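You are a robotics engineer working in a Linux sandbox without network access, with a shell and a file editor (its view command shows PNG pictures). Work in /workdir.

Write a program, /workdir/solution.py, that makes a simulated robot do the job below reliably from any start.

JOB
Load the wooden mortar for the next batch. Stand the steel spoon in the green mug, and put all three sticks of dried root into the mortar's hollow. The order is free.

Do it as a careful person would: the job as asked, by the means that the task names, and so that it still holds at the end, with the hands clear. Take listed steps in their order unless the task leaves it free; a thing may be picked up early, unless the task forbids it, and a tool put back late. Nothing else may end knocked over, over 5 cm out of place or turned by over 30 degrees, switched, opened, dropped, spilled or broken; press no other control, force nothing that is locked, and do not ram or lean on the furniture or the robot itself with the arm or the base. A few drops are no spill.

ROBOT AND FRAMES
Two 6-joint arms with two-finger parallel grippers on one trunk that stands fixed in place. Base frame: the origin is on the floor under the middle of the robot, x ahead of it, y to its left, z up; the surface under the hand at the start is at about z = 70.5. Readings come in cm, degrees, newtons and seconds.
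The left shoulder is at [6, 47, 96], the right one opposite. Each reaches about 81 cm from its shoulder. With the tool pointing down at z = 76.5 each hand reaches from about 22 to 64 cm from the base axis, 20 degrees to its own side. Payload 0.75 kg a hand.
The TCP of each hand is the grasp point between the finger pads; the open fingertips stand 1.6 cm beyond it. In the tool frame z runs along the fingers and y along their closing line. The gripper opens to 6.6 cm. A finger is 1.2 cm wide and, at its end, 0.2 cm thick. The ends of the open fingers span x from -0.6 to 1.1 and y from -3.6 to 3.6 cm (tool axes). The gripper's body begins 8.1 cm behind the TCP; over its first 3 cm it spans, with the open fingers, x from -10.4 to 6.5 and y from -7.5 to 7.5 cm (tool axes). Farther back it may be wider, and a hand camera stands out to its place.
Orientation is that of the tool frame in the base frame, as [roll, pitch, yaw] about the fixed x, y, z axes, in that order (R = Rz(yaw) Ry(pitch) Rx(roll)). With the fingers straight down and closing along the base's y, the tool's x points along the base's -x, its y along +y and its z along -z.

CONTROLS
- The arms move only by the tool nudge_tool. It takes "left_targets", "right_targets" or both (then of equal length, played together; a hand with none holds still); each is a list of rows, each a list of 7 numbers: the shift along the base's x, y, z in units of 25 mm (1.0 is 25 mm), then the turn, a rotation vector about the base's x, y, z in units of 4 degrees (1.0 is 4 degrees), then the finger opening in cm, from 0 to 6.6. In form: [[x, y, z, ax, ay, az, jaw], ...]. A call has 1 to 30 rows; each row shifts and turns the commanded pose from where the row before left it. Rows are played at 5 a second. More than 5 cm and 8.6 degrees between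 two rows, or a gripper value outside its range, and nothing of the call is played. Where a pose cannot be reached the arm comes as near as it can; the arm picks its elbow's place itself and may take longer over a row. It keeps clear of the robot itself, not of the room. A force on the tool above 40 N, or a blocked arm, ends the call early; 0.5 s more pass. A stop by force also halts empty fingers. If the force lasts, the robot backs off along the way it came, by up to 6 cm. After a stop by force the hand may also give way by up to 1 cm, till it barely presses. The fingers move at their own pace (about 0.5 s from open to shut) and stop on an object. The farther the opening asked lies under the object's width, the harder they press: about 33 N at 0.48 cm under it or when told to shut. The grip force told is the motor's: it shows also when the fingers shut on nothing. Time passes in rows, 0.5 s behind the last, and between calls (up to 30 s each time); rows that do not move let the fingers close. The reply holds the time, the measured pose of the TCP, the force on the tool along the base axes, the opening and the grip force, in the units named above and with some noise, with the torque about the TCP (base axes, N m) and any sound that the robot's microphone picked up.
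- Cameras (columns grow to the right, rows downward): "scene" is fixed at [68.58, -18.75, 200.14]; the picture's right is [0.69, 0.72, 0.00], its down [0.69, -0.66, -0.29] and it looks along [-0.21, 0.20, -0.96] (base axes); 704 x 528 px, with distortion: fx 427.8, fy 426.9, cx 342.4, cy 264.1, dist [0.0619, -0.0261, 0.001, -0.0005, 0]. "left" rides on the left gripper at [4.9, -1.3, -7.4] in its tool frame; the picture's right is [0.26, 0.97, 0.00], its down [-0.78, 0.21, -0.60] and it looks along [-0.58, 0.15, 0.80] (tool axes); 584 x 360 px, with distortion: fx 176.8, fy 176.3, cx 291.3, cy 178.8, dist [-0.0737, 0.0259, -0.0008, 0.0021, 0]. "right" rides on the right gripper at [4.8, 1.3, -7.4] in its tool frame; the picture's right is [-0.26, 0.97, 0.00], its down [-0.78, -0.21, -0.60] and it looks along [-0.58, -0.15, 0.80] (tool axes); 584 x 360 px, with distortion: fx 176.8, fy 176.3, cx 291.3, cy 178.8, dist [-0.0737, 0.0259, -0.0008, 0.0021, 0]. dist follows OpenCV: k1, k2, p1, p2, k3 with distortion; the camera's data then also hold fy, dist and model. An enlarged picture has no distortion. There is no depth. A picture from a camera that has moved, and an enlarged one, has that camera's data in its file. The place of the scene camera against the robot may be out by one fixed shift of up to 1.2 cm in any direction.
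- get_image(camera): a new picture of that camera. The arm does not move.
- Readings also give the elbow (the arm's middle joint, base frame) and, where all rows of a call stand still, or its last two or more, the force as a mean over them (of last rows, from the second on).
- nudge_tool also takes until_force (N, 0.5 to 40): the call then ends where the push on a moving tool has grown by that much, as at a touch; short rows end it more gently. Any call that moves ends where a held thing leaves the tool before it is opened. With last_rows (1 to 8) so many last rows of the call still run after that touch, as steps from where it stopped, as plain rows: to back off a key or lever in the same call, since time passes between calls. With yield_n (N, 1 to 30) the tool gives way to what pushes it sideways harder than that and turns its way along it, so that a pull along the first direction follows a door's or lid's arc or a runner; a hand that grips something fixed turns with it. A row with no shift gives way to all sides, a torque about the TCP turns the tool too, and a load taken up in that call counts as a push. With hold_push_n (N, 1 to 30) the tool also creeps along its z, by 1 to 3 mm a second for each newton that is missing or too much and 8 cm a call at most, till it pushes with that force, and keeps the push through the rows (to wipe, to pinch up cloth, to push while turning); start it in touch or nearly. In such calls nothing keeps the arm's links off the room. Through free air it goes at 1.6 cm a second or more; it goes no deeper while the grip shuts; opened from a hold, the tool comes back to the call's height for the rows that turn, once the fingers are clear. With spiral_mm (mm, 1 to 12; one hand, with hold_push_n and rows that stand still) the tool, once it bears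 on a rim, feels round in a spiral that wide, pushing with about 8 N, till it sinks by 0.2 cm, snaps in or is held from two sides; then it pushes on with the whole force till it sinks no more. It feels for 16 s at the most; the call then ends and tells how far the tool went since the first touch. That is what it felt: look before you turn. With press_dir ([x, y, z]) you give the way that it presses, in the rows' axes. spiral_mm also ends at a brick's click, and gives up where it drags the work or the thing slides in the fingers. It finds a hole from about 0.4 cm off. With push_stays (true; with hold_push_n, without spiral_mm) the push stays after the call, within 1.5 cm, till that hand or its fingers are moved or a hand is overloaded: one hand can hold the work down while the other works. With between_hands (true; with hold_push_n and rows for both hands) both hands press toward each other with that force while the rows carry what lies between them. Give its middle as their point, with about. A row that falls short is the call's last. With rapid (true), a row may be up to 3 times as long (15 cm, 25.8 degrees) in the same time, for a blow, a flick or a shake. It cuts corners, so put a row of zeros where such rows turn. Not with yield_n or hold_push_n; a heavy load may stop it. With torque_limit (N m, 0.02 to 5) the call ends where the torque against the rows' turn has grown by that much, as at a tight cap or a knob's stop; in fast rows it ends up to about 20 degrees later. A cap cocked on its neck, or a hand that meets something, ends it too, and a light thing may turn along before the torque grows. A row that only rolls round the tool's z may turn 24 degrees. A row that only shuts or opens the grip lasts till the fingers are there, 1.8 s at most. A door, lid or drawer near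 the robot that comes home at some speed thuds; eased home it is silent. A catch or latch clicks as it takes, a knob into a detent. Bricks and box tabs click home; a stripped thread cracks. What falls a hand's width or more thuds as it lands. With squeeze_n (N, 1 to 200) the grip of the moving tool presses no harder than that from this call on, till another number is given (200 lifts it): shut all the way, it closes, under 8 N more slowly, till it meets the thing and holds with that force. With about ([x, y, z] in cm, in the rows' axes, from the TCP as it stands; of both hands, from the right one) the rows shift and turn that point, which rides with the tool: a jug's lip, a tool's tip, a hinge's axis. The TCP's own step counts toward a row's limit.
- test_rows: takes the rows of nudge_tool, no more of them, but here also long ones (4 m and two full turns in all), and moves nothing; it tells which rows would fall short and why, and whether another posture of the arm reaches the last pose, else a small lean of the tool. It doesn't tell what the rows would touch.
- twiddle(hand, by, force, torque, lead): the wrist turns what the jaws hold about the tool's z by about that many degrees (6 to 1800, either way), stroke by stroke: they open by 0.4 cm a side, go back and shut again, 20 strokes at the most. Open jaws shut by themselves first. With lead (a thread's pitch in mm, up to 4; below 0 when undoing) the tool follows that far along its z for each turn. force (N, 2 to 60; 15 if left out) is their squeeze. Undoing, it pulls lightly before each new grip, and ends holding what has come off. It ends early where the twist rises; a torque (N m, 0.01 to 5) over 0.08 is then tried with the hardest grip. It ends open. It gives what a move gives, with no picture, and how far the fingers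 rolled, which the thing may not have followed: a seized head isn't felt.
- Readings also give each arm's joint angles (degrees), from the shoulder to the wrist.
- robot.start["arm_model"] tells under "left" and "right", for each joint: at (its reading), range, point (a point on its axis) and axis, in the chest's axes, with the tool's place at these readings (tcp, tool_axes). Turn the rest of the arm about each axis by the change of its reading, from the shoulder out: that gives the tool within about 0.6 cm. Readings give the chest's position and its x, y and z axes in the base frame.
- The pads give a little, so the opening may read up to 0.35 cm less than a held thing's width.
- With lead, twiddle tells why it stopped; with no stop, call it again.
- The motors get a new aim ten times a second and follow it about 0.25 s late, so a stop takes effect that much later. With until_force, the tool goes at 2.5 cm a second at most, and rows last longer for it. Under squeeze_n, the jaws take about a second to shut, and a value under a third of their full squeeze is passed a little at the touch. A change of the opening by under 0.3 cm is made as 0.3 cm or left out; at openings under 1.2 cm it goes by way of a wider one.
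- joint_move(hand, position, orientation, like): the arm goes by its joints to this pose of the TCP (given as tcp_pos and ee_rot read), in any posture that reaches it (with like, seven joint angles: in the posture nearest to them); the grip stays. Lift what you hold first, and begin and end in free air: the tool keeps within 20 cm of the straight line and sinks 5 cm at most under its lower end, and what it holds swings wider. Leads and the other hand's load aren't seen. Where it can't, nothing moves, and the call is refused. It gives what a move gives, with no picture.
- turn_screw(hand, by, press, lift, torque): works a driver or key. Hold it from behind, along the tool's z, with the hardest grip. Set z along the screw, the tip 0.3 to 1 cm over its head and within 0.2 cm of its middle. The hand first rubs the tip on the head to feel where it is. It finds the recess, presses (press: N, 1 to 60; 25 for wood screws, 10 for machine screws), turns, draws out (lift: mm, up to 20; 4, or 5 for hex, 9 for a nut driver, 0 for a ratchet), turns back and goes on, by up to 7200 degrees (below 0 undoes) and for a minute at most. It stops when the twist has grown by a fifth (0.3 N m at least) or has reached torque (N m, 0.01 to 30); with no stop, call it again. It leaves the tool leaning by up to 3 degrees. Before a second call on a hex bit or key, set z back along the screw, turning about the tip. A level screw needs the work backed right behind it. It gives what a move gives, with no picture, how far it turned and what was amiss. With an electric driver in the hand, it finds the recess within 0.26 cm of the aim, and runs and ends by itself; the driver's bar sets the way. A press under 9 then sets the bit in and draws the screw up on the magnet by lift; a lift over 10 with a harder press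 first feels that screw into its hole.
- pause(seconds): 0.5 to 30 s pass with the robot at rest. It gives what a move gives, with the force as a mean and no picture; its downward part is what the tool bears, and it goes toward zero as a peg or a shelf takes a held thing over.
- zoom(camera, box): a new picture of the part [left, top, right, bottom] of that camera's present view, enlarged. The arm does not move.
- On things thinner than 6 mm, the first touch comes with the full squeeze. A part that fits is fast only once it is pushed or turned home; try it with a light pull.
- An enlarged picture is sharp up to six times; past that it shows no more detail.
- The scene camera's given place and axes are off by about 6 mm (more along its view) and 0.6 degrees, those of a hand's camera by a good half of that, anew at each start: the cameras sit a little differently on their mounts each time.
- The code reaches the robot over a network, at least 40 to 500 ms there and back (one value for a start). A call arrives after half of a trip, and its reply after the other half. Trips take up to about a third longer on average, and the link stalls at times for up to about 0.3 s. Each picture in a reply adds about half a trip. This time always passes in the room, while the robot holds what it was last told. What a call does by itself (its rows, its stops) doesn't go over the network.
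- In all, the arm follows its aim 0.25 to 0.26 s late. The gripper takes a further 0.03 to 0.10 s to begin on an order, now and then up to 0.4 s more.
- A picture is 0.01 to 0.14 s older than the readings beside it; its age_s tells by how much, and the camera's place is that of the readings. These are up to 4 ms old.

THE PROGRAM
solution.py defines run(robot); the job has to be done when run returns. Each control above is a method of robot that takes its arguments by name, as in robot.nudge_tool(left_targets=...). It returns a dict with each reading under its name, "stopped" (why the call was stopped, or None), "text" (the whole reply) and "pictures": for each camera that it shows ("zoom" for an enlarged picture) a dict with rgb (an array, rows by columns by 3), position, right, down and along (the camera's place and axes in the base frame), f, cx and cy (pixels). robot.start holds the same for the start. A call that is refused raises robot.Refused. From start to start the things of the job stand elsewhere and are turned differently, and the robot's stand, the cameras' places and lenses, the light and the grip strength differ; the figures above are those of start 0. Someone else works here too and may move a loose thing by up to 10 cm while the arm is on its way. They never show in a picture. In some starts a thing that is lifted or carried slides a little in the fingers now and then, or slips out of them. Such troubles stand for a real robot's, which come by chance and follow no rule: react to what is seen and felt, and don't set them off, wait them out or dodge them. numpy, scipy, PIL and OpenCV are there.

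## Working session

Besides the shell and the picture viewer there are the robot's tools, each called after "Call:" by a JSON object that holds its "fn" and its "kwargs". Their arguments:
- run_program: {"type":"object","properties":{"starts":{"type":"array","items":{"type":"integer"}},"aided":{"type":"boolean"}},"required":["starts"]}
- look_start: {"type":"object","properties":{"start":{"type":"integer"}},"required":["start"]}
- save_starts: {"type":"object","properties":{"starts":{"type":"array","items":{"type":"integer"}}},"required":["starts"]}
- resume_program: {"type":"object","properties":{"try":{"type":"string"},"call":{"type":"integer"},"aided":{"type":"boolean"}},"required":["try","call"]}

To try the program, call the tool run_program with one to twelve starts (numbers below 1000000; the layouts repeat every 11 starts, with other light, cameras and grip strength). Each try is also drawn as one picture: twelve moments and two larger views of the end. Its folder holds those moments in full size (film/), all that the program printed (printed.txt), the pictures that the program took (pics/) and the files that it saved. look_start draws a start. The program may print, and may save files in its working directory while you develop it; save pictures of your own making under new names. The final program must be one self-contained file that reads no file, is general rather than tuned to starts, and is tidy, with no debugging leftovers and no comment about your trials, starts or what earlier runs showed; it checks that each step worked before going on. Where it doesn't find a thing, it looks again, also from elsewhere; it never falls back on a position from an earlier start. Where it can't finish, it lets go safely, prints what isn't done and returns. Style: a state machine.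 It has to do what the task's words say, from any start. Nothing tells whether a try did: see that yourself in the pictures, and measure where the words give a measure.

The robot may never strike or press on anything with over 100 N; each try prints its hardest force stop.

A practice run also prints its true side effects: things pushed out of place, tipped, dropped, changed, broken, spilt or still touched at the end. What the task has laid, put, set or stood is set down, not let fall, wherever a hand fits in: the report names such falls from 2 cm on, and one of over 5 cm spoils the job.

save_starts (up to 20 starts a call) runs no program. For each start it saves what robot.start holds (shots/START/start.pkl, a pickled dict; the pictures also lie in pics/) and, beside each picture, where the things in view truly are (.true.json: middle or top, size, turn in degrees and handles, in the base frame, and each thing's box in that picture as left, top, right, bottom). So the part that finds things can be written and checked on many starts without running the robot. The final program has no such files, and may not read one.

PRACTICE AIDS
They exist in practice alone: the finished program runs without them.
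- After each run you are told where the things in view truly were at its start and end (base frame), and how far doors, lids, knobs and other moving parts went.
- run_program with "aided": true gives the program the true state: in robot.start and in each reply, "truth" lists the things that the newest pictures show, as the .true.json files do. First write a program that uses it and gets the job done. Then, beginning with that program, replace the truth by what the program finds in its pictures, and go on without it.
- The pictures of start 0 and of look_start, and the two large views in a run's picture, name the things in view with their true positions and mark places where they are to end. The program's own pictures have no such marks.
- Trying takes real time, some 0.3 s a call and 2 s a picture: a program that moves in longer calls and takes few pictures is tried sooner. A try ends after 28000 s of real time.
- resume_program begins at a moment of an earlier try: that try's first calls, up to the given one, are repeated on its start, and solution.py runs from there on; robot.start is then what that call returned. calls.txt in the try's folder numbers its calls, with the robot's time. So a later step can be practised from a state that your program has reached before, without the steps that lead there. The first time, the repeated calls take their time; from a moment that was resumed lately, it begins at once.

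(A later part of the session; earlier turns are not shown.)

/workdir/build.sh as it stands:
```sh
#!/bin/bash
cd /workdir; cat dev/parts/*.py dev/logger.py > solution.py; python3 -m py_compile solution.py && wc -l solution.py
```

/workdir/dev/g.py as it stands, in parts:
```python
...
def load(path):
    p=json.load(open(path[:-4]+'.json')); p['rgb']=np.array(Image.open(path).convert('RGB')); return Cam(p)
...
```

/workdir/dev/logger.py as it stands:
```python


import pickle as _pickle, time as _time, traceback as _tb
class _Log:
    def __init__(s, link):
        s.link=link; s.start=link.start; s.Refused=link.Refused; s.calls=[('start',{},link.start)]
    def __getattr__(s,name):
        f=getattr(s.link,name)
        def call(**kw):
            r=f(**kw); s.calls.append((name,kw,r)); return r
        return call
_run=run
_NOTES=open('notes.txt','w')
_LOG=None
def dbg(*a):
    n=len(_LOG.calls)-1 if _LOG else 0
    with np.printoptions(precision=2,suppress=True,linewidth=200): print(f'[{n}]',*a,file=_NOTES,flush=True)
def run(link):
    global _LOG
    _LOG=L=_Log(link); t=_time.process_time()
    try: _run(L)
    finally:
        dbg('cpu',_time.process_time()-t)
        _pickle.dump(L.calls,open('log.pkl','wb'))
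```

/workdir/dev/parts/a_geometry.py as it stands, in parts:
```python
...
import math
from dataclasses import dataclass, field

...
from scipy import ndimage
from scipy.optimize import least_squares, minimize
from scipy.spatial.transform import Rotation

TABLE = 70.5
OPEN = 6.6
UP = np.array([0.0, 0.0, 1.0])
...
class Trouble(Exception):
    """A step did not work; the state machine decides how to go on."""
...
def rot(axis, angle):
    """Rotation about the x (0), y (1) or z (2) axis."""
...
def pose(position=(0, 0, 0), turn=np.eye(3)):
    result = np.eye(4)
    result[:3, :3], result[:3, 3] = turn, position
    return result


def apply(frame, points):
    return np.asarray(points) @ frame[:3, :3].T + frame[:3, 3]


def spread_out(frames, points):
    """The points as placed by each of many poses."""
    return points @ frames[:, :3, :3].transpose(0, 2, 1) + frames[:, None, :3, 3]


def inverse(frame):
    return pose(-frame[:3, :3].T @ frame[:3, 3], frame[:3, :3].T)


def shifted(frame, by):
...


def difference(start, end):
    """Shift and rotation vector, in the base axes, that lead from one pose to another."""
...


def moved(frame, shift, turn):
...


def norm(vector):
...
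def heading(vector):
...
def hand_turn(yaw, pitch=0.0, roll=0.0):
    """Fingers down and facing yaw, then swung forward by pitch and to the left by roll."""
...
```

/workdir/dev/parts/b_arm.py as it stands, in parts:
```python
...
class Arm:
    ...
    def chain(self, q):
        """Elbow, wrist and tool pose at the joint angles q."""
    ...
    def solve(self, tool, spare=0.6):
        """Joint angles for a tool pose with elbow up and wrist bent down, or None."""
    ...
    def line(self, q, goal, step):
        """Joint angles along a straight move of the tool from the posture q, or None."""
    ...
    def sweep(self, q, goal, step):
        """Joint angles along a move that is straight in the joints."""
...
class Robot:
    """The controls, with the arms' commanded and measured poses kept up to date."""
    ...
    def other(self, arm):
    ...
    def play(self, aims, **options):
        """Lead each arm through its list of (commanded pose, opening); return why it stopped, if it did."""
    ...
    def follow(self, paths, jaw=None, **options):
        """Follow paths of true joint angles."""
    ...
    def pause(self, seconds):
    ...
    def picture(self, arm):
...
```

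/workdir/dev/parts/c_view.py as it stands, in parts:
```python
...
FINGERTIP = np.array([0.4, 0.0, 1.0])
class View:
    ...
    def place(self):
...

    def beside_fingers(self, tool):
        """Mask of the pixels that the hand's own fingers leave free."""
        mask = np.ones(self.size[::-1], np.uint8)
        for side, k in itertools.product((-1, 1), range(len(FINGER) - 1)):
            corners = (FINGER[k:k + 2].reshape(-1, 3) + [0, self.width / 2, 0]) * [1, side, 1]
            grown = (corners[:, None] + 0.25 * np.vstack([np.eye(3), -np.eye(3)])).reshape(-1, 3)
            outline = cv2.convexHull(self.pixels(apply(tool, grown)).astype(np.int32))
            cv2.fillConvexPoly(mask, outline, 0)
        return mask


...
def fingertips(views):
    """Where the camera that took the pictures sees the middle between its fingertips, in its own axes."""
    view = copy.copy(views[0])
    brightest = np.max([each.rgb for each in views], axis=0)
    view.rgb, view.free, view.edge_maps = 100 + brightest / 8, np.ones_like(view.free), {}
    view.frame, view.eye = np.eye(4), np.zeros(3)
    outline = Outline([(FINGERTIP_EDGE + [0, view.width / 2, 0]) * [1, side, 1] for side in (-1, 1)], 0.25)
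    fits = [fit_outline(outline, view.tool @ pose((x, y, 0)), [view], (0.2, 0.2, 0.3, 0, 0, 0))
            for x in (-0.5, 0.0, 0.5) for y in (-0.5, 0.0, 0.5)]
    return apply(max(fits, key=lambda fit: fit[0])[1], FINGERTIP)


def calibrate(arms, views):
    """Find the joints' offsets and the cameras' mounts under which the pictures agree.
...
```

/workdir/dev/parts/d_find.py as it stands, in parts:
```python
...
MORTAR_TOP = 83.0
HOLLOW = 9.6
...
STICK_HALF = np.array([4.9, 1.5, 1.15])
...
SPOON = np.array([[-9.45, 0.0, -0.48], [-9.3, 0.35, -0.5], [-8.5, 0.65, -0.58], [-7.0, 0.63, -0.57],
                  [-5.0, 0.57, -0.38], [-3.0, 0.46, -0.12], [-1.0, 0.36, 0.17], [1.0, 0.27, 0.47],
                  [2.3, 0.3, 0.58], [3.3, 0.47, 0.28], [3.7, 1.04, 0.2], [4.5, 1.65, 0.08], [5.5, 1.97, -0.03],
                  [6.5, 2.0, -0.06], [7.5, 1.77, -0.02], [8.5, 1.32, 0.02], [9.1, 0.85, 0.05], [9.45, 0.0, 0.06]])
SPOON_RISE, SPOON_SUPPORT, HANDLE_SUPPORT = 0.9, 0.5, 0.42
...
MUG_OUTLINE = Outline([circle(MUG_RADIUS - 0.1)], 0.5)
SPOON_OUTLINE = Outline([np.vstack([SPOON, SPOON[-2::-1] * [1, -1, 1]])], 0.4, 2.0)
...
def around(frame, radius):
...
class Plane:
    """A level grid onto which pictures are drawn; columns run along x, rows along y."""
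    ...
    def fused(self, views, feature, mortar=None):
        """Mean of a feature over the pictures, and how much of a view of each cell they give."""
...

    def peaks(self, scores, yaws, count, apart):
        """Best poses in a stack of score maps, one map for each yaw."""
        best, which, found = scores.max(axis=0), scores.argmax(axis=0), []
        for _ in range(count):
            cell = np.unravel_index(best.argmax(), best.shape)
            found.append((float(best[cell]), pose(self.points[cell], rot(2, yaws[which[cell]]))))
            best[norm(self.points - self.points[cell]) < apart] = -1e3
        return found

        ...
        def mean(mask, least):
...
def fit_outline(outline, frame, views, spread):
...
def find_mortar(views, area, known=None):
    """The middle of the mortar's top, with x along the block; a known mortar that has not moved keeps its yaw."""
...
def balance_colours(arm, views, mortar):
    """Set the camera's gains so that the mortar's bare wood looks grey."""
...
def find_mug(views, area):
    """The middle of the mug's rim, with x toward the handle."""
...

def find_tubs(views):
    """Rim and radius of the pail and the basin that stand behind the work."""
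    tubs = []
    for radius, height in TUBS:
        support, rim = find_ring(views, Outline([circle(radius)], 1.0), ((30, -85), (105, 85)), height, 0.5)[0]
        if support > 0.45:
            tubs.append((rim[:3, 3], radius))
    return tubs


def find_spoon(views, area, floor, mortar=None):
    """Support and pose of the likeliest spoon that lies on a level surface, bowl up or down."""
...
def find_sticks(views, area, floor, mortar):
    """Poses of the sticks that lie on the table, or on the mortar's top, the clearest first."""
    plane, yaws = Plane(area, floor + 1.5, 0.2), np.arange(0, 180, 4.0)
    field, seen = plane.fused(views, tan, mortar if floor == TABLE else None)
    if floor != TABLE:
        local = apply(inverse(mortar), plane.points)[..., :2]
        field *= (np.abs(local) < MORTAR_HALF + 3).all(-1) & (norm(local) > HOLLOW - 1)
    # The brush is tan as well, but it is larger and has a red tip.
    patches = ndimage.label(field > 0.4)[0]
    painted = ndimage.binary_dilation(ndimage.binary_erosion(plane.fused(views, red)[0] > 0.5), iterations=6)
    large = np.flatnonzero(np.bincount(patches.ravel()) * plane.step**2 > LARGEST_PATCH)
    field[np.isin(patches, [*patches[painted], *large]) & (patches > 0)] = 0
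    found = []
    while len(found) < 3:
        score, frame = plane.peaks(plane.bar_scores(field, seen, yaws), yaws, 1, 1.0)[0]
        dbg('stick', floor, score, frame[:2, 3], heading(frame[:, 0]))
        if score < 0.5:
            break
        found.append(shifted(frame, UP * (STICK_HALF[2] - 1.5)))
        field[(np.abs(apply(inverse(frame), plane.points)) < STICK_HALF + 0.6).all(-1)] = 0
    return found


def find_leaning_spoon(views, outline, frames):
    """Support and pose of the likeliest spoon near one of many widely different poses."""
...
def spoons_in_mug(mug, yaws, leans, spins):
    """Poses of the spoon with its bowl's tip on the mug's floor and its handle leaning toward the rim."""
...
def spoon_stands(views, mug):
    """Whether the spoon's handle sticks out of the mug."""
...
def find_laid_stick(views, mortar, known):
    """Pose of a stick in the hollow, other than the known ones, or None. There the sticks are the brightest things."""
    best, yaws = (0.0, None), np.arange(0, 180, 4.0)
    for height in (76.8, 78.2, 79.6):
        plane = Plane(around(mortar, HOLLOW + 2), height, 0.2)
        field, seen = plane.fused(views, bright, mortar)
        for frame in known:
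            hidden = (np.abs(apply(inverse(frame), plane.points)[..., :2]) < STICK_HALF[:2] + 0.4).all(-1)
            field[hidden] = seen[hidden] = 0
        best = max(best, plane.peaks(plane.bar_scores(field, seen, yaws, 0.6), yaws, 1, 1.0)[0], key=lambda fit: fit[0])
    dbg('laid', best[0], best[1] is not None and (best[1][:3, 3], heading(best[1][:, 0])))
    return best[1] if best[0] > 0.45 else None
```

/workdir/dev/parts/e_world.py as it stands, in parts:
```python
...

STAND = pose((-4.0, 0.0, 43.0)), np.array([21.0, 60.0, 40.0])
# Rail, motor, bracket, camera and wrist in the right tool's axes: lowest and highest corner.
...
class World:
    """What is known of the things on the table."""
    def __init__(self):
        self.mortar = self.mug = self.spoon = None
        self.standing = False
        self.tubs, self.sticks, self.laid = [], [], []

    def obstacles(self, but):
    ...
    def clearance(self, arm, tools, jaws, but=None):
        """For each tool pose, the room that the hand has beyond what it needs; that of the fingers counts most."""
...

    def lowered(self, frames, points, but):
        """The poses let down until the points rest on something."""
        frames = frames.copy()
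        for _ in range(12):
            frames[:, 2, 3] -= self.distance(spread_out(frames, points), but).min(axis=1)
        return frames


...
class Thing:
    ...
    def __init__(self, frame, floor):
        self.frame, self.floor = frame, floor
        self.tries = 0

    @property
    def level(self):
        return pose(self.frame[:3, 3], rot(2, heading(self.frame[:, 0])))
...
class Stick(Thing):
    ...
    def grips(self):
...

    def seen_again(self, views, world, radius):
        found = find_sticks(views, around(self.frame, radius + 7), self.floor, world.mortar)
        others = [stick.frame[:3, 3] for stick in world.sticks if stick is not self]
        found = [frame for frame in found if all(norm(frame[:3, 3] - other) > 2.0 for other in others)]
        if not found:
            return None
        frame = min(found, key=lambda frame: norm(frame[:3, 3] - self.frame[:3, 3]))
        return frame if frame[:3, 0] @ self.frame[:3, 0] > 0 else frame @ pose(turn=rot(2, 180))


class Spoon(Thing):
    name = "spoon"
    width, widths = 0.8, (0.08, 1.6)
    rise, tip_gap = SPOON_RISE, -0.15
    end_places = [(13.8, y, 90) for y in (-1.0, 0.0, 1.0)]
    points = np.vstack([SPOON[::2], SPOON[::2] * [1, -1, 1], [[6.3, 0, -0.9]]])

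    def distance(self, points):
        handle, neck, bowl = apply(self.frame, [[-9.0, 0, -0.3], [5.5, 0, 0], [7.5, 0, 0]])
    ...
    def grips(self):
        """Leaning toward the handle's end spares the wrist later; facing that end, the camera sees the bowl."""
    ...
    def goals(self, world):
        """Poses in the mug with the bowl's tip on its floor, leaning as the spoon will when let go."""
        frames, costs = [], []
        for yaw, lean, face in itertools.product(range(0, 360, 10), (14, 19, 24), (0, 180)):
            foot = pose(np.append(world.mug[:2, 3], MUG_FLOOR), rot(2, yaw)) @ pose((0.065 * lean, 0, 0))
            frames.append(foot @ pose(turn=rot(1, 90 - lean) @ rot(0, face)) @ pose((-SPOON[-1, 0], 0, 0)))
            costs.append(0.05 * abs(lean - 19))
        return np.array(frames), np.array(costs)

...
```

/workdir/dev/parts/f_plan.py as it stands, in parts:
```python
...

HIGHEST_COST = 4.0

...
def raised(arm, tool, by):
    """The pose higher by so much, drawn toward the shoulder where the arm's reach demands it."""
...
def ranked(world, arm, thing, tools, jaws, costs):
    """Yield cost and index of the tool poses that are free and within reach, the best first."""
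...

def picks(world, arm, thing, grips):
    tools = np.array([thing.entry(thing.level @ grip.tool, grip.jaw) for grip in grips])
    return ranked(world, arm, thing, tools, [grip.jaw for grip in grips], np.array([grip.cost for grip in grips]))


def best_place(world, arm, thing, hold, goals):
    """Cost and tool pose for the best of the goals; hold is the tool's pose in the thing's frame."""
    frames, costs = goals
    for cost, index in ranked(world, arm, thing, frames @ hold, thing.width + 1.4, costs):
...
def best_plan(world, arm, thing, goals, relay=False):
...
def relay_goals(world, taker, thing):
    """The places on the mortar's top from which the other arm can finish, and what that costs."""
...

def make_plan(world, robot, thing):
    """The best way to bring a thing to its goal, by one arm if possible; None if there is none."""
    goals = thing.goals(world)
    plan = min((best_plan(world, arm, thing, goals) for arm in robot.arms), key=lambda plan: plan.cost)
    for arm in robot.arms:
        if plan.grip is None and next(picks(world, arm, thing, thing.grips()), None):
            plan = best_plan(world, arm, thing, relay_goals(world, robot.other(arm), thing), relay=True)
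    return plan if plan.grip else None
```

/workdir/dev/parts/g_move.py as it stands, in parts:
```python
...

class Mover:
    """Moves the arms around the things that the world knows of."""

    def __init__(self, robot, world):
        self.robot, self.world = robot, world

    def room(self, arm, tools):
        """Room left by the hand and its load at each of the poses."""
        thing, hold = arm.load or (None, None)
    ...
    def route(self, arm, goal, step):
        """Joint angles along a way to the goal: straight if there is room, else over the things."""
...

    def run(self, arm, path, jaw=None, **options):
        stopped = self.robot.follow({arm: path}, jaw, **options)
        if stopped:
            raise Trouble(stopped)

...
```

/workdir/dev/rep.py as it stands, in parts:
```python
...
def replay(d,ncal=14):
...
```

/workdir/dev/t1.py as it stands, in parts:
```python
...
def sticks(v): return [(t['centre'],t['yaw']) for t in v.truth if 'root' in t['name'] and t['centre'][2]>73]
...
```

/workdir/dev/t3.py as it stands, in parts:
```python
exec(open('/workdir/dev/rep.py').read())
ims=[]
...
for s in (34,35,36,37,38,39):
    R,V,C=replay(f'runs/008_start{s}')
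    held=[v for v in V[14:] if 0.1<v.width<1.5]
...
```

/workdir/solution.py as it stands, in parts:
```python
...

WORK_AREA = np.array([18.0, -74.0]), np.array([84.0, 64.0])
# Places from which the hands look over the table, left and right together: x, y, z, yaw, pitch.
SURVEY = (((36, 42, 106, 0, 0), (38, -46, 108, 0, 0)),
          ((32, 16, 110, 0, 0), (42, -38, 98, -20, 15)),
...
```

View /workdir/v/a.png

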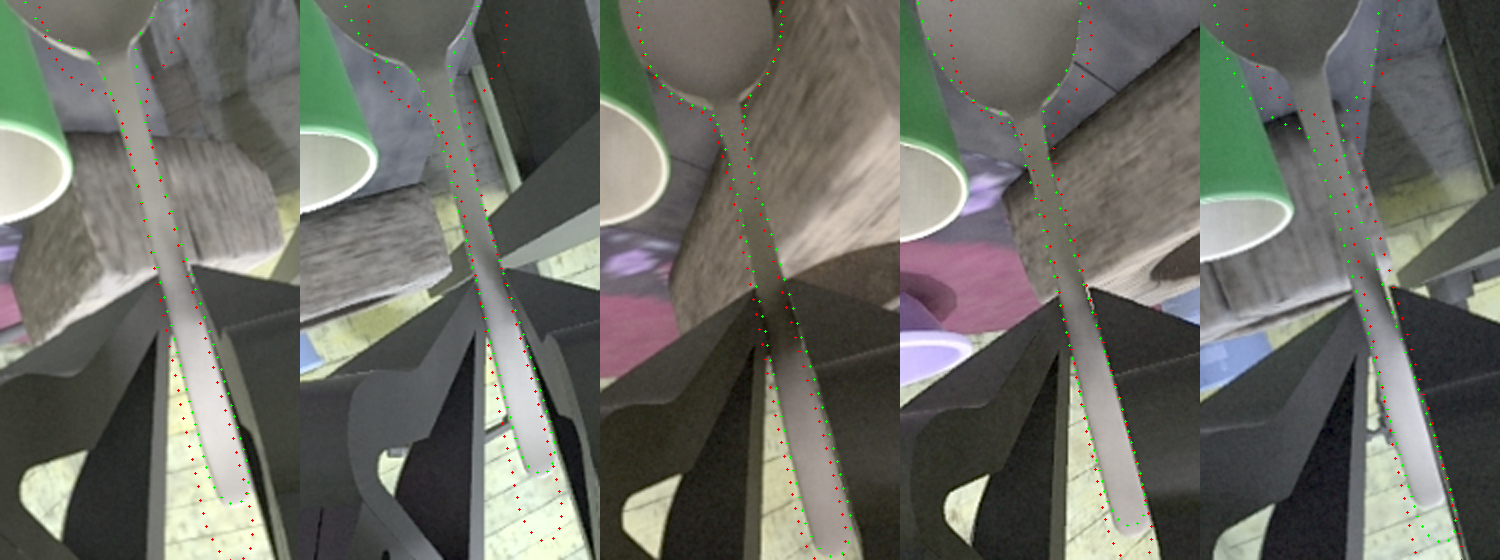

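```bash
cd /workdir && python3 - <<'E'
p='dev/parts/a_geometry.py'; s=open(p).read()
s=s.replace("from dataclasses import dataclass, field","from dataclasses import dataclass").replace("from scipy.optimize import least_squares, minimize\n","")
open(p,'w').write(s)

p='dev/parts/c_view.py'; s=open(p).read()
s=s.replace('''    def beside_fingers(self, tool):''','''    def unmasked(self):
        """A copy in which the fingers, and what is in front of them, count as well."""
        view = copy.copy(self)
        view.free, view.edge_maps = np.ones_like(self.free), {}
        return view

    def beside_fingers(self, tool):''')
s=s.replace('''    view = copy.copy(views[0])
    brightest = np.max([each.rgb for each in views], axis=0)
    view.rgb, view.free, view.edge_maps = 100 + brightest / 8, np.ones_like(view.free), {}
''','''    view = views[0].unmasked()
    view.rgb = 100 + np.max([each.rgb for each in views], axis=0) / 8
''')
open(p,'w').write(s)

p='dev/parts/e_world.py'; s=open(p).read()
s=s.replace('''        self.tubs, self.sticks, self.laid = [], [], []
''','''        self.tubs, self.sticks, self.laid, self.failed_grips = [], [], [], []

    def undone(self):
        parts = [] if self.standing else ["the spoon does not stand in the mug"]
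        return parts + [f"only {len(self.laid)} of the sticks are in the hollow"] * (len(self.laid) < STICKS)

    def take_stock(self, views):
        """Find all things anew in the pictures of a survey; tells whether none is missing."""
        if not self.see_mortar(views, WORK_AREA):
            return False
        for arm in {view.arm for view in views}:
            balance_colours(arm, views, self.mortar)
        self.mug, self.tubs = find_mug(views, WORK_AREA), find_tubs(views)
        self.standing = self.mug is not None and spoon_stands(views, self.mug)
        self.spoon = None if self.standing else self.lying_spoon(views)
        self.sticks = [Stick(frame, floor) for floor, area in ((MORTAR_TOP, around(self.mortar, 28)), (TABLE, WORK_AREA))
                       for frame in find_sticks(views, area, floor, self.mortar)]
        while len(self.laid) < STICKS and self.see_laid_stick(views):
            pass
        return self.mug is not None and bool(self.standing or self.spoon) and len(self.sticks + self.laid) >= STICKS

    def see_mortar(self, views, area):
        found = find_mortar(views, area, self.mortar)
        if found is not None:
            for stick in self.laid:
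                stick.frame = shifted(stick.frame, (found - self.mortar)[:3, 3])
            self.mortar = found
        return found is not None

    def see_laid_stick(self, views):
        """Look for one more stick in the hollow."""
        frame = find_laid_stick(views, self.mortar, [stick.frame for stick in self.laid])
        if frame is not None:
            rest = self.lowered(pose(np.append(frame[:2, 3], MORTAR_TOP), frame[:3, :3])[None], Stick.points, None, 0.6)
            self.laid.append(Stick(rest[0], MORTAR_TOP))
        return frame is not None

    def lying_spoon(self, views):
        for floor, area in ((MORTAR_TOP, around(self.mortar, 30)), (TABLE, WORK_AREA)):
            support, frame = find_spoon(views, area, floor, self.mortar)
            if support > SPOON_SUPPORT:
                return Spoon(frame, floor)
        return None
''')
s=s.replace('''    def lowered(self, frames, points, but):
        """The poses let down until the points rest on something."""
        frames = frames.copy()
        for _ in range(12):
            frames[:, 2, 3] -= self.distance(spread_out(frames, points), but).min(axis=1)
''','''    def lowered(self, frames, points, but, overlap=0.0):
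        """The poses let down until the points rest on something."""
        frames = frames.copy()
        for _ in range(12):
            frames[:, 2, 3] -= self.distance(spread_out(frames, points), but).min(axis=1) + overlap
''')
s=s.replace('''        self.frame, self.floor = frame, floor
        self.tries = 0
''','''        self.frame, self.floor = frame, floor

    def is_held(self, arm):
        return self.widths[0] < arm.width < self.widths[1]
''')
a=s.index("    def seen_again(self, views, world, radius):\n        found = find_sticks"); b=s.index("class Spoon")
s=s[:a]+'''    def seen_again(self, view, world, radius):
        """The stick's pose in a new picture; its neighbours are put right too where they have moved."""
        found = find_sticks([view], around(self.frame, radius + 8), self.floor, world.mortar)
        known = [stick for stick in world.sticks if stick.floor == self.floor]
        apart = np.array([[min(norm((frame - stick.frame)[:3, 3]), 13.0) for frame in found] for stick in known])
        own = None
        for i, j in zip(*linear_sum_assignment(np.sqrt(apart))):
            frame = found[j] @ pose(turn=rot(2, 180 * (found[j][:3, 0] @ known[i].frame[:3, 0] < 0)))
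            if known[i] is self and apart[i, j] < 13.0:
                own = frame
            elif 2.5 < apart[i, j] < 13.0:
                known[i].frame = frame
        return own


'''+s[b:]
a=s.index("        frames, costs = [], []\n        for yaw, lean, face")
s=s[:a]+'''        frames = spoons_in_mug(world.mug, range(0, 360, 10), (19, 24), (0, 180))
        return frames, 5.0 * (frames[:, 2, 0] - frames[:, 2, 0].min())

    def seen_again(self, view, world, radius):
        support, frame = fit_outline(SPOON_OUTLINE, self.frame, [view], (0.4, 0.4, 0, 4, 0, 2))
        dbg('again', support, apply(inverse(self.frame), frame[:3, 3]))
        if support < SPOON_SUPPORT + 0.1:
            support, frame = max((support, frame), find_spoon([view], around(self.frame, radius + 10), self.floor, world.mortar),
                                 key=lambda fit: fit[0])
        return frame if support > SPOON_SUPPORT else None

    def seen_in_hand(self, view, arm):
        """The tool's pose in the spoon's frame, put right where the picture shows that the spoon has slid."""
        hold = arm.load[1]
        pinch = pose(apply(hold, FINGERTIP))
        rolls = (0,) if arm.width > self.width / 2 else (-90, 90)
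        frames = [arm.tool @ inverse(hold) @ pinch @ pose((x, 0, z), rot(1, pitch) @ rot(0, roll)) @ inverse(pinch)
                  for x in np.arange(-2, 2.1, 0.5) for z in (-0.6, 0, 0.6) for pitch in range(-28, 29, 4) for roll in rolls]
        support, frame = find_leaning_spoon([view.unmasked()], SPOON_OUTLINE, frames)
        astray = norm(apply(frame, SPOON[-1]) - apply(arm.tool @ inverse(hold), SPOON[-1]))
        dbg('in hand', support, astray, *difference(np.eye(4), hold @ inverse(arm.tool) @ frame))
        return inverse(frame) @ arm.tool if support > SPOON_SUPPORT and astray > 1.0 else hold
'''
s=s.replace("STAND = pose(","WORK_AREA = np.array([18.0, -74.0]), np.array([84.0, 64.0])\nSTICKS = 3\nSTAND = pose(")
open(p,'w').write(s)
p='dev/parts/a_geometry.py'; s=open(p).read()
s=s.replace("from scipy.spatial","from scipy.optimize import linear_sum_assignment\nfrom scipy.spatial")
open(p,'w').write(s)

p='dev/parts/f_plan.py'; s=open(p).read()
s=s.replace('''def picks(world, arm, thing, grips):
    tools = np.array([thing.entry(thing.level @ grip.tool, grip.jaw) for grip in grips])
    return ranked(world, arm, thing, tools, [grip.jaw for grip in grips], np.array([grip.cost for grip in grips]))
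''','''def picks(world, arm, thing, grips):
    """Like ranked, for grips; those that resemble one that has failed come later."""
    tools = np.array([thing.entry(thing.level @ grip.tool, grip.jaw) for grip in grips])
    costs = np.array([grip.cost for grip in grips])
    for failed in world.failed_grips:
        costs += 0.8 * np.exp(-norm(tools[:, :3, 3] - failed[:3, 3]) / 3 - 2 * norm(tools[:, :3, 2] - failed[:3, 2]))
    return ranked(world, arm, thing, tools, [grip.jaw for grip in grips], costs)
''')
a=s.index("def make_plan")
s=s[:a]+'''def make_plan(world, robot, thing):
    """The best way to bring a thing to its goal, by one arm if that is not too tight; None if there is none."""
    goals = thing.goals(world)
    plan = min((best_plan(world, arm, thing, goals) for arm in robot.arms), key=lambda plan: plan.cost)
    for arm in robot.arms:
        if plan.cost > 2 * RELAY_COST and next(picks(world, arm, thing, thing.grips()), None):
            relay = best_plan(world, arm, thing, relay_goals(world, robot.other(arm), thing), relay=True)
            plan = relay if relay.cost + RELAY_COST < plan.cost else plan
    return plan if plan.grip else None
'''
s=s.replace("HIGHEST_COST = 4.0","HIGHEST_COST, RELAY_COST = 4.5, 1.6")
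open(p,'w').write(s)

p='dev/parts/g_move.py'; s=open(p).read()
a=s.index("    def run(self, arm, path")
s=s[:a]+'''    def run(self, paths, jaw=None):
        stopped = self.robot.follow(paths, jaw)
        if stopped:
            raise Trouble(stopped)
        for arm in paths:
            if arm.load and not arm.load[0].is_held(arm):
                raise Trouble(f"the {arm.load[0].name} has left the fingers")

    def travel(self, arm, goal, jaw=None):
        if goal is None:
            raise Trouble(f"the {arm.name} arm cannot reach where it has to go")
        self.run({arm: self.route(arm, goal, 2.5 if arm.load else 4.0)}, jaw)
        dbg('travel', arm.name, *difference(arm.tool, goal), arm.width)

    def straight(self, arm, goal, step=1.0, jaw=None):
        """Move in a straight line; returns how far off the goal the tool has come to rest."""
        path = arm.line(arm.q, goal, step) if goal is not None else None
        if path is None:
            raise Trouble(f"the {arm.name} arm cannot move on in a straight line")
        self.run({arm: path}, jaw)
        dbg('straight', arm.name, *difference(arm.tool, goal), 'F', arm.force, arm.width)
        return norm(difference(arm.tool, goal)[0])

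    def settle(self, arm, goal, tolerance):
        """Take out what friction has left of the way."""
        for _ in range(3):
            if norm(difference(arm.tool, goal)[0]) < tolerance or self.straight(arm, goal) < tolerance:
                break

    def descend(self, arm, goal, step):
        """A straight move that ends near things; a hand that stays far behind has met one."""
        if self.straight(arm, goal, step) > BLOCKED:
            raise Trouble(f"something is in the way of the {arm.name} hand")

    def grip(self, arm, jaw, tool=None):
        """Move the fingers, and the tool a little with them. A thing that shifts between them ends a call early."""
        for _ in range(3):
            path = arm.line(arm.q, tool, 0.2) if tool is not None else None
            aims = arm.aims(path) if path else [arm.aim] * 3
            stopped = self.robot.play({arm: [(aim, jaw) for aim in aims]})
            if not stopped:
                return
        raise Trouble(stopped)

    def withdraw(self, arm):
        """Open the fingers, draw them back along themselves and rise clear of the things."""
        arm.load = None
        self.grip(arm, min(OPEN, max(arm.width + 1.4, 3.2)))
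        back = shifted(arm.tool, -4.0 * arm.tool[:3, 2])
        free = arm.line(arm.q, back, 1.0) and self.room(arm, back[None])[0] > min(0.0, self.room(arm, arm.tool[None])[0])
        self.straight(arm, back if free else raised(arm, arm.tool, 3.5))
        self.straight(arm, raised(arm, arm.tool, 6.0), 2.0, OPEN)

    def viewpoint(self, arm, point, turn, bearings, distances):
        """A free pose from which the camera sees the point at one of the bearings (sideways, forward) from the fingers.

        The hand is turned as asked if it can be, else it looks out from its shoulder.
        """
        eye = np.array([4.85, 1.3 * arm.sign, -7.4])
        turns = [turn] * (turn is not None) + [hand_turn(heading(point - arm.shoulder), pitch) for pitch in (0, 15, 30, 45)]
        for turn, distance in itertools.product(turns, distances):
            tools = [pose(point - turn @ (eye + distance * rot(0, sideways) @ rot(1, -forward) @ UP), turn)
                     for sideways, forward in bearings]
            for tool in tools:
                if arm.solve(tool, spare=1.5) is not None and self.room(arm, tool[None])[0] > 1.5:
                    return tool
        return None

    def look(self, arm, point, turn=None, bearings=AHEAD, distances=(19, 22, 25, 28, 32)):
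        """Bring the camera to where it sees the point well, and take a picture."""
        self.travel(arm, self.viewpoint(arm, point, turn, bearings, distances), None if arm.load else OPEN)
        return self.robot.picture(arm)
'''
s=s.replace('''class Mover:''','''BLOCKED = 1.2
AHEAD = ((0, 12), (0, 20), (15, 12), (-15, 12), (30, 12), (-30, 12))
BESIDE = ((28, 8), (-28, 8))


class Mover:''')
open(p,'w').write(s)
E
cat > dev/parts/h_job.py <<'E'


# ---------------------------------------------------------------------------------------- job

MOST_STEPS, MOST_TROUBLES = 200, 14
# Places from which the hands look over the table, left and right together: x, y, z, yaw, pitch.
SURVEY = (((36, 42, 106, 0, 0), (38, -46, 108, 0, 0)),
          ((32, 16, 110, 0, 0), (42, -38, 98, -20, 15)),
          ((46, 12, 104, 0, 14), (34, -36, 104, 70, 10)),
          ((36, 2, 103, -40, 20), (44, -36, 108, 0, -5)),
          ((42, 32, 108, 10, 25), (30, -18, 110, 0, 0)),
          ((40, 32, 97, -80, 0), (48, -16, 106, 10, 16)),
          ((36, 34, 95, 0, 0), (36, -4, 105, 40, 12)))
SEARCH = (((50, 44, 100, 20, 5), (50, -50, 100, -20, 5)),
          ((54, 24, 100, -20, 5), (56, -30, 100, 20, 8)),
          ((50, 12, 100, -70, 15), (28, -40, 98, 0, -12)),
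          ((28, 20, 98, -20, -12), (50, -20, 100, 70, 15)),
          ((30, 40, 98, 0, -12), (28, -16, 98, 20, -12)))


def station(place):
    return pose(place[:3], hand_turn(*place[3:]))


class Job:
    """The state machine: each state does one step, checks it and returns the next state.

    survey (-> search) -> choose -> approach -> grasp -> carry -> lower -> release -> inspect -> choose ...
    A step that fails leads to recover. The job ends when a survey shows nothing left to do.
    """

    def __init__(self, link):
        self.robot, self.world = Robot(link), World()
        self.mover = Mover(self.robot, self.world)
        self.arm = self.thing = self.plan = self.goal = None
        self.views, self.calibrated, self.just_surveyed = [], False, False
        self.troubles = self.setbacks = 0

    def run(self):
        state = self.survey
        for _ in range(MOST_STEPS):
            try:
                dbg('==', state.__name__)
                state = state()
            except (Trouble, self.robot.link.Refused) as trouble:
                print(f"{state.__name__}: {trouble}")
                dbg('TROUBLE', trouble)
                self.troubles += 1
                state = self.recover if self.troubles <= MOST_TROUBLES + 3 else None
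            if state is None:
                break
        print("Not done: " + "; ".join(self.world.undone()) if self.world.undone() else "Done.")

    # -- looking round

    def park(self, arm):
        home = station(SURVEY[0][self.robot.arms.index(arm)])
        if norm(difference(arm.tool, home)[0]) > 3:
            self.mover.travel(arm, home, OPEN)

    def tour(self, places):
        """Take pictures from the places; tells whether all pictures together show every thing."""
        arms = self.robot.arms
        for pair in places:
            self.mover.run({arm: arm.sweep(arm.q, arm.solve(station(place)), 4.0) for arm, place in zip(arms, pair)}, OPEN)
            self.views += [self.robot.picture(arm) for arm in arms]
        self.just_surveyed = True
        if not self.calibrated:
            self.calibrated = calibrate(arms, self.views) > (0.85 if places is SURVEY else 0.5)
        return self.calibrated and self.world.take_stock(self.views)

    def survey(self):
        if self.arm:
            self.park(self.arm)
        self.views = []
        return self.choose if self.tour(SURVEY) else self.search

    def search(self):
        self.tour(SEARCH)
        return self.choose if self.world.mortar is not None else None

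    def choose(self):
        """The spoon first, as it lies over the hollow; then the sticks, the farthest first."""
        world = self.world
        things = [world.spoon] * (world.spoon is not None and world.mug is not None)
        if len(world.laid) < STICKS:
            things += sorted(world.sticks, key=lambda stick: (-stick.floor, -norm((stick.frame - world.mortar)[:2, 3])))
        for thing in things if self.troubles < MOST_TROUBLES else ():
            plan = make_plan(world, self.robot, thing)
            if plan:
                dbg('plan', thing.name, thing.frame[:3, 3], plan.arm.name, plan.relay, plan.cost, plan.grip.tool[:3, 2])
                self.arm, self.thing, self.plan = plan.arm, thing, plan
                self.just_surveyed, self.setbacks = False, 0
                return self.approach
        return None if self.just_surveyed else self.survey

    # -- taking

    def entry(self):
        return self.thing.entry(self.thing.level @ self.plan.grip.tool, self.plan.grip.jaw)

    def still_there(self, view, radius):
        """Find the thing anew; tells whether the plan for it still holds."""
        frame = self.thing.seen_again(view, self.world, radius)
        if frame is None:
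            raise Trouble(f"the {self.thing.name} is no longer where it was")
        shift, turn = difference(self.thing.frame, frame)
        dbg('seen', shift, turn)
        self.thing.frame = frame
        room = self.world.clearance(self.arm, self.entry()[None], self.plan.grip.jaw, self.thing)[0]
        return norm(shift) < 1.5 and abs(turn[2]) < 12 and room > -0.6 and self.arm.solve(self.entry()) is not None

    def approach(self):
        self.park(self.robot.other(self.arm))
        view = self.mover.look(self.arm, self.thing.frame[:3, 3], self.entry()[:3, :3])
        return self.grasp if self.still_there(view, 12) else self.choose

    def grasp(self):
        arm, thing, grip, mover = self.arm, self.thing, self.plan.grip, self.mover
        mover.travel(arm, raised(arm, self.entry(), 4.0), OPEN)
        if not self.still_there(self.robot.picture(arm), 6):
            return self.choose
        entry, tool = self.entry(), thing.level @ grip.tool
        self.world.failed_grips.append(entry)
        mover.straight(arm, raised(arm, entry, 2.2), jaw=grip.jaw)
        mover.settle(arm, raised(arm, entry, 2.2), 0.5)
        mover.descend(arm, entry, 0.6)
        mover.settle(arm, entry, 0.4)
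        if entry[2, 3] > tool[2, 3] + 0.1:
            mover.grip(arm, thing.width + 0.7, thing.entry(tool, thing.width + 0.2))
        mover.grip(arm, 0.0)
        dbg('width', arm.width, arm.force, difference(arm.tool, tool)[0])
        if not thing.is_held(arm):
            raise Trouble(f"the fingers have missed the {thing.name}")
        across = tool[:3, 1] * (tool[:3, 1] @ (tool - arm.tool)[:3, 3])
        arm.load = thing, inverse(thing.frame) @ shifted(arm.tool, across)
        mover.straight(arm, raised(arm, arm.tool, 4.0))
        self.world.failed_grips.pop()
        return self.carry

    # -- bringing

    @property
    def to_mug(self):
        return isinstance(self.thing, Spoon) and not self.plan.relay

    def find_goal(self):
        """The tool's pose for setting the load down."""
        arm, world = self.arm, self.world
        goals = relay_goals(world, self.robot.other(arm), self.thing) if self.plan.relay else self.thing.goals(world)
        cost, tool = best_place(world, arm, self.thing, arm.load[1], goals)
        if tool is None:
            raise Trouble(f"there is no way to set the {self.thing.name} down")
        dbg('goal', cost, tool[:3, 3], tool[:3, 2])
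        return tool

    def carry(self):
        """Bring the load to where the camera sees its goal, and see that the goal has not moved."""
        arm, world = self.arm, self.world
        site, turn = world.mug if self.to_mug else world.mortar, self.find_goal()[:3, :3]
        if self.to_mug:
            view = self.mover.look(arm, site[:3, 3], turn, sorted(BESIDE, key=lambda bearing: -bearing[0] * turn[0, 1]))
            arm.load = self.thing, self.thing.seen_in_hand(view, arm)
            seen = world.see_mug([view], around(site, 18))
        else:
            seen = world.see_mortar([self.mover.look(arm, site[:3, 3], turn)], around(site, 24))
        if not seen:
            raise Trouble(f"the {'mug' if self.to_mug else 'mortar'} is no longer where it was")
        shift = difference(site, world.mug if self.to_mug else world.mortar)[0]
        dbg('site moved', shift)
        return self.lower if norm(shift) < 1.5 else self.carry

    def lower(self):
        arm, mover, goal = self.arm, self.mover, self.find_goal()
        above = raised(arm, goal, 10.5 if self.to_mug else 4.0)
        mover.travel(arm, above)
        mover.settle(arm, above, 0.4)
        if self.to_mug:
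            mover.descend(arm, raised(arm, goal, 6.0), 0.8)
        mover.descend(arm, raised(arm, goal, 2.0), 0.8)
        if self.to_mug and not mug_is_at(self.robot.picture(arm), self.world.mug):
            raise Trouble("the mug is not around the spoon")
        mover.straight(arm, goal, 0.5)
        return self.release

    def release(self):
        arm, thing, world = self.arm, self.thing, self.world
        thing.frame, thing.floor = arm.tool @ inverse(arm.load[1]), MORTAR_TOP
        if self.to_mug:
            world.spoon, world.standing = None, True
        self.mover.withdraw(arm)
        return self.choose if self.plan.relay else self.inspect

    def inspect(self):
        """See that the thing has stayed where it was put."""
        arm, world = self.arm, self.world
        if self.to_mug:
            view = self.mover.look(arm, world.mug[:3, 3] + 3 * UP, distances=(24, 28, 32))
            arrived = world.see_mug([view], around(world.mug, 12)) and spoon_stands([view], world.mug)
        else:
            world.sticks.remove(self.thing)
            view = self.mover.look(arm, self.thing.frame[:3, 3])
            arrived = world.see_laid_stick([view])
        if not arrived:
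            raise Trouble(f"the {self.thing.name} is not seen where it was put")
        return self.choose

    # -- after trouble

    def recover(self):
        """Get clear. What is still held is tried again, or else put back; the rest is looked for anew."""
        arm = self.arm
        self.robot.pause(0.5)
        if arm is None:
            return self.survey
        if not (arm.load and self.thing.is_held(arm)):
            if arm.tool[2, 3] < MORTAR_TOP + 6:
                self.mover.withdraw(arm)
            arm.load = None
            return self.survey
        self.setbacks += 1
        clear = raised(arm, arm.tool, max(0.0, MORTAR_TOP + 10 - arm.tool[2, 3]))
        if self.setbacks < 5 and clear is not None:
            self.mover.straight(arm, clear)
        if self.setbacks < 3 and self.troubles < MOST_TROUBLES:
            return self.carry
        return self.put_back

    def put_back(self):
        arm = self.arm
        origin = self.thing.frame @ arm.load[1]
        self.mover.travel(arm, raised(arm, origin, 4.0))
        self.mover.straight(arm, origin, 0.5)
        self.world.failed_grips.append(origin)
        self.mover.withdraw(arm)
        return self.survey


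def run(robot):
    Job(robot).run()
E
python3 - <<'E'
p='/workdir/dev/parts/e_world.py'; s=open(p).read()
s=s.replace('''    def see_laid_stick(self, views):''','''    def see_mug(self, views, area):
        """A single picture shows the handle poorly, so a mug that has not moved keeps its yaw."""
        found = find_mug(views, area)
        if found is not None:
            self.mug = pose(found[:3, 3], (self.mug if norm((found - self.mug)[:3, 3]) < 1.5 else found)[:3, :3])
        return found is not None

    def see_laid_stick(self, views):''')
open(p,'w').write(s)
p='/workdir/dev/parts/d_find.py'; s=open(p).read()
s=s.replace('''def find_tubs(views):''','''def mug_is_at(view, mug):
    """Whether a picture from close by, which may show only part of the rim, has the mug at that place."""
    support, rim = fit_outline(MUG_OUTLINE, mug, [view], (0.5, 0.5, 0.3, 0, 0, 0))
    dbg('rim', support, (rim - mug)[:3, 3])
    return support > 0.35 and norm((rim - mug)[:2, 3]) < 2.0


def find_tubs(views):''')
open(p,'w').write(s)
E
cat > dev/t4.py <<'E'
exec(open('/workdir/dev/rep.py').read())
_d=dbg
for s in (34,35,36,38,39):
    dbg=lambda *a:None
    R,V,C=replay(f'runs/008_start{s}'); mug=find_mug(V[:14],WORK_AREA); dbg=_d
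    v=[v for v in V[14:] if 0.1<v.width<1.5][-1]
    print(s,end=' '); mug_is_at(v,mug); mug_is_at(v,shifted(mug,[4,0,0]));  mug_is_at(v,shifted(mug,[-1,4,0]))
for pair in SEARCH: print([a.solve(station(p)) is not None and round(a.upper+a.fore-norm(a.chain(a.solve(station(p)))[1]-a.shoulder),1) for a,p in zip(R.arms,pair)])
E
python3 -u dev/t4.py; ./build.sh
```

```text
34 rim 0.8202364915006574 [ 0.02 -0.07  0.18]
rim 0.39934605032232967 [ 0.06 -0.5  -0.28]
rim -0.0046438967961319475 [ 0.18 -0.45 -0.79]
35 rim 0.6992964107904193 [ 0.13 -0.21  0.11]
rim 0.25902216426732666 [-1.01  0.52 -0.12]
rim 0.3106223855955369 [0.38 0.97 0.7 ]
36 rim 0.8246332293039944 [-0.11  0.    0.15]
rim 0.11242536352503248 [ 0.27 -0.97  0.28]
rim 0.0891283403249894 [-0.99 -0.64 -0.32]
38 rim 0.824628985605031 [ 0.25 -0.14  0.05]
rim 0.21943204633090654 [ 0.55 -0.95 -0.09]
rim 0.12719670769222027 [-0.11 -0.09  0.24]
39 rim 0.7839228086079352 [0.04 0.11 0.09]
rim 0.08822516683961645 [ 0.89 -0.31  0.58]
rim 0.3816378792632142 [ 0.61 -0.75 -0.42]
[np.float64(11.8), np.float64(11.9)]
[np.float64(3.8), np.float64(5.2)]
[np.float64(3.7), np.float64(26.0)]
[np.float64(16.5), np.float64(7.5)]
[np.float64(24.4), np.float64(13.8)]
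1515 solution.py
```

```bash
cd /workdir && python3 - <<'E'
p='dev/parts/d_find.py'; s=open(p).read()
s=s.replace("return support > 0.35 and norm((rim","return support > 0.5 and norm((rim")
s=s.replace('''    def peaks(self, scores''','''    def under_stick(self, frame, margin):
        return (np.abs(apply(inverse(frame), self.points)[..., :2]) < STICK_HALF[:2] + margin).all(-1)

    def peaks(self, scores''')
s=s.replace("field[(np.abs(apply(inverse(frame), plane.points)) < STICK_HALF + 0.6).all(-1)] = 0","field[plane.under_stick(frame, 0.6)] = 0")
s=s.replace("hidden = (np.abs(apply(inverse(frame), plane.points)[..., :2]) < STICK_HALF[:2] + 0.4).all(-1)","hidden = plane.under_stick(frame, 0.4)")
s+='''

def stick_is_laid(views, mortar, frame):
    plane = Plane(around(mortar, HOLLOW + 2), frame[2, 3] + STICK_HALF[2], 0.2)
    dbg('still laid', plane.fused(views, bright, mortar)[0][plane.under_stick(frame, 0.0)].mean())
    return plane.fused(views, bright, mortar)[0][plane.under_stick(frame, 0.0)].mean() > 0.25
'''
open(p,'w').write(s)
p='dev/parts/e_world.py'; s=open(p).read()
s=s.replace('''        while len(self.laid) < STICKS and self.see_laid_stick(views):
            pass
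''','''        self.laid = [stick for stick in self.laid if stick_is_laid(views, self.mortar, stick.frame)]
        while len(self.sticks + self.laid) < STICKS and self.see_laid_stick(views):
            pass
''')
open(p,'w').write(s)
p='dev/parts/h_job.py'; s=open(p).read()
s=s.replace('''        if self.to_mug and not mug_is_at(self.robot.picture(arm), self.world.mug):
            raise Trouble("the mug is not around the spoon")
        mover.straight(arm, goal, 0.5)
''','''        mover.straight(arm, goal, 0.5)
        if self.to_mug and not mug_is_at(self.robot.picture(arm), self.world.mug):
            raise Trouble("the mug is not around the spoon")
''')
open(p,'w').write(s)
E
./build.sh
cat > dev/n.sh <<'E'
#!/bin/bash
# n.sh rundir from to : notes without noise
grep -v -E "^\[[0-9]+\] (stick|hollow|mug |again|held|==)" runs/$1/notes.txt | grep -v "^ \[" | awk -F'[][]' -v a=$2 -v b=$3 '$2>=a && $2<=b' | cut -c1-130
E
cat > dev/s.sh <<'E'
#!/bin/bash
# s.sh pattern rundirs... : selected notes
p=$1; shift; for d in "$@"; do echo "-- $d"; grep -E "^\[[0-9]+\] ($p)" $d/notes.txt | cut -c1-${W:-110}; done
E
chmod +x dev/s.sh
```

```text
1525 solution.py
```

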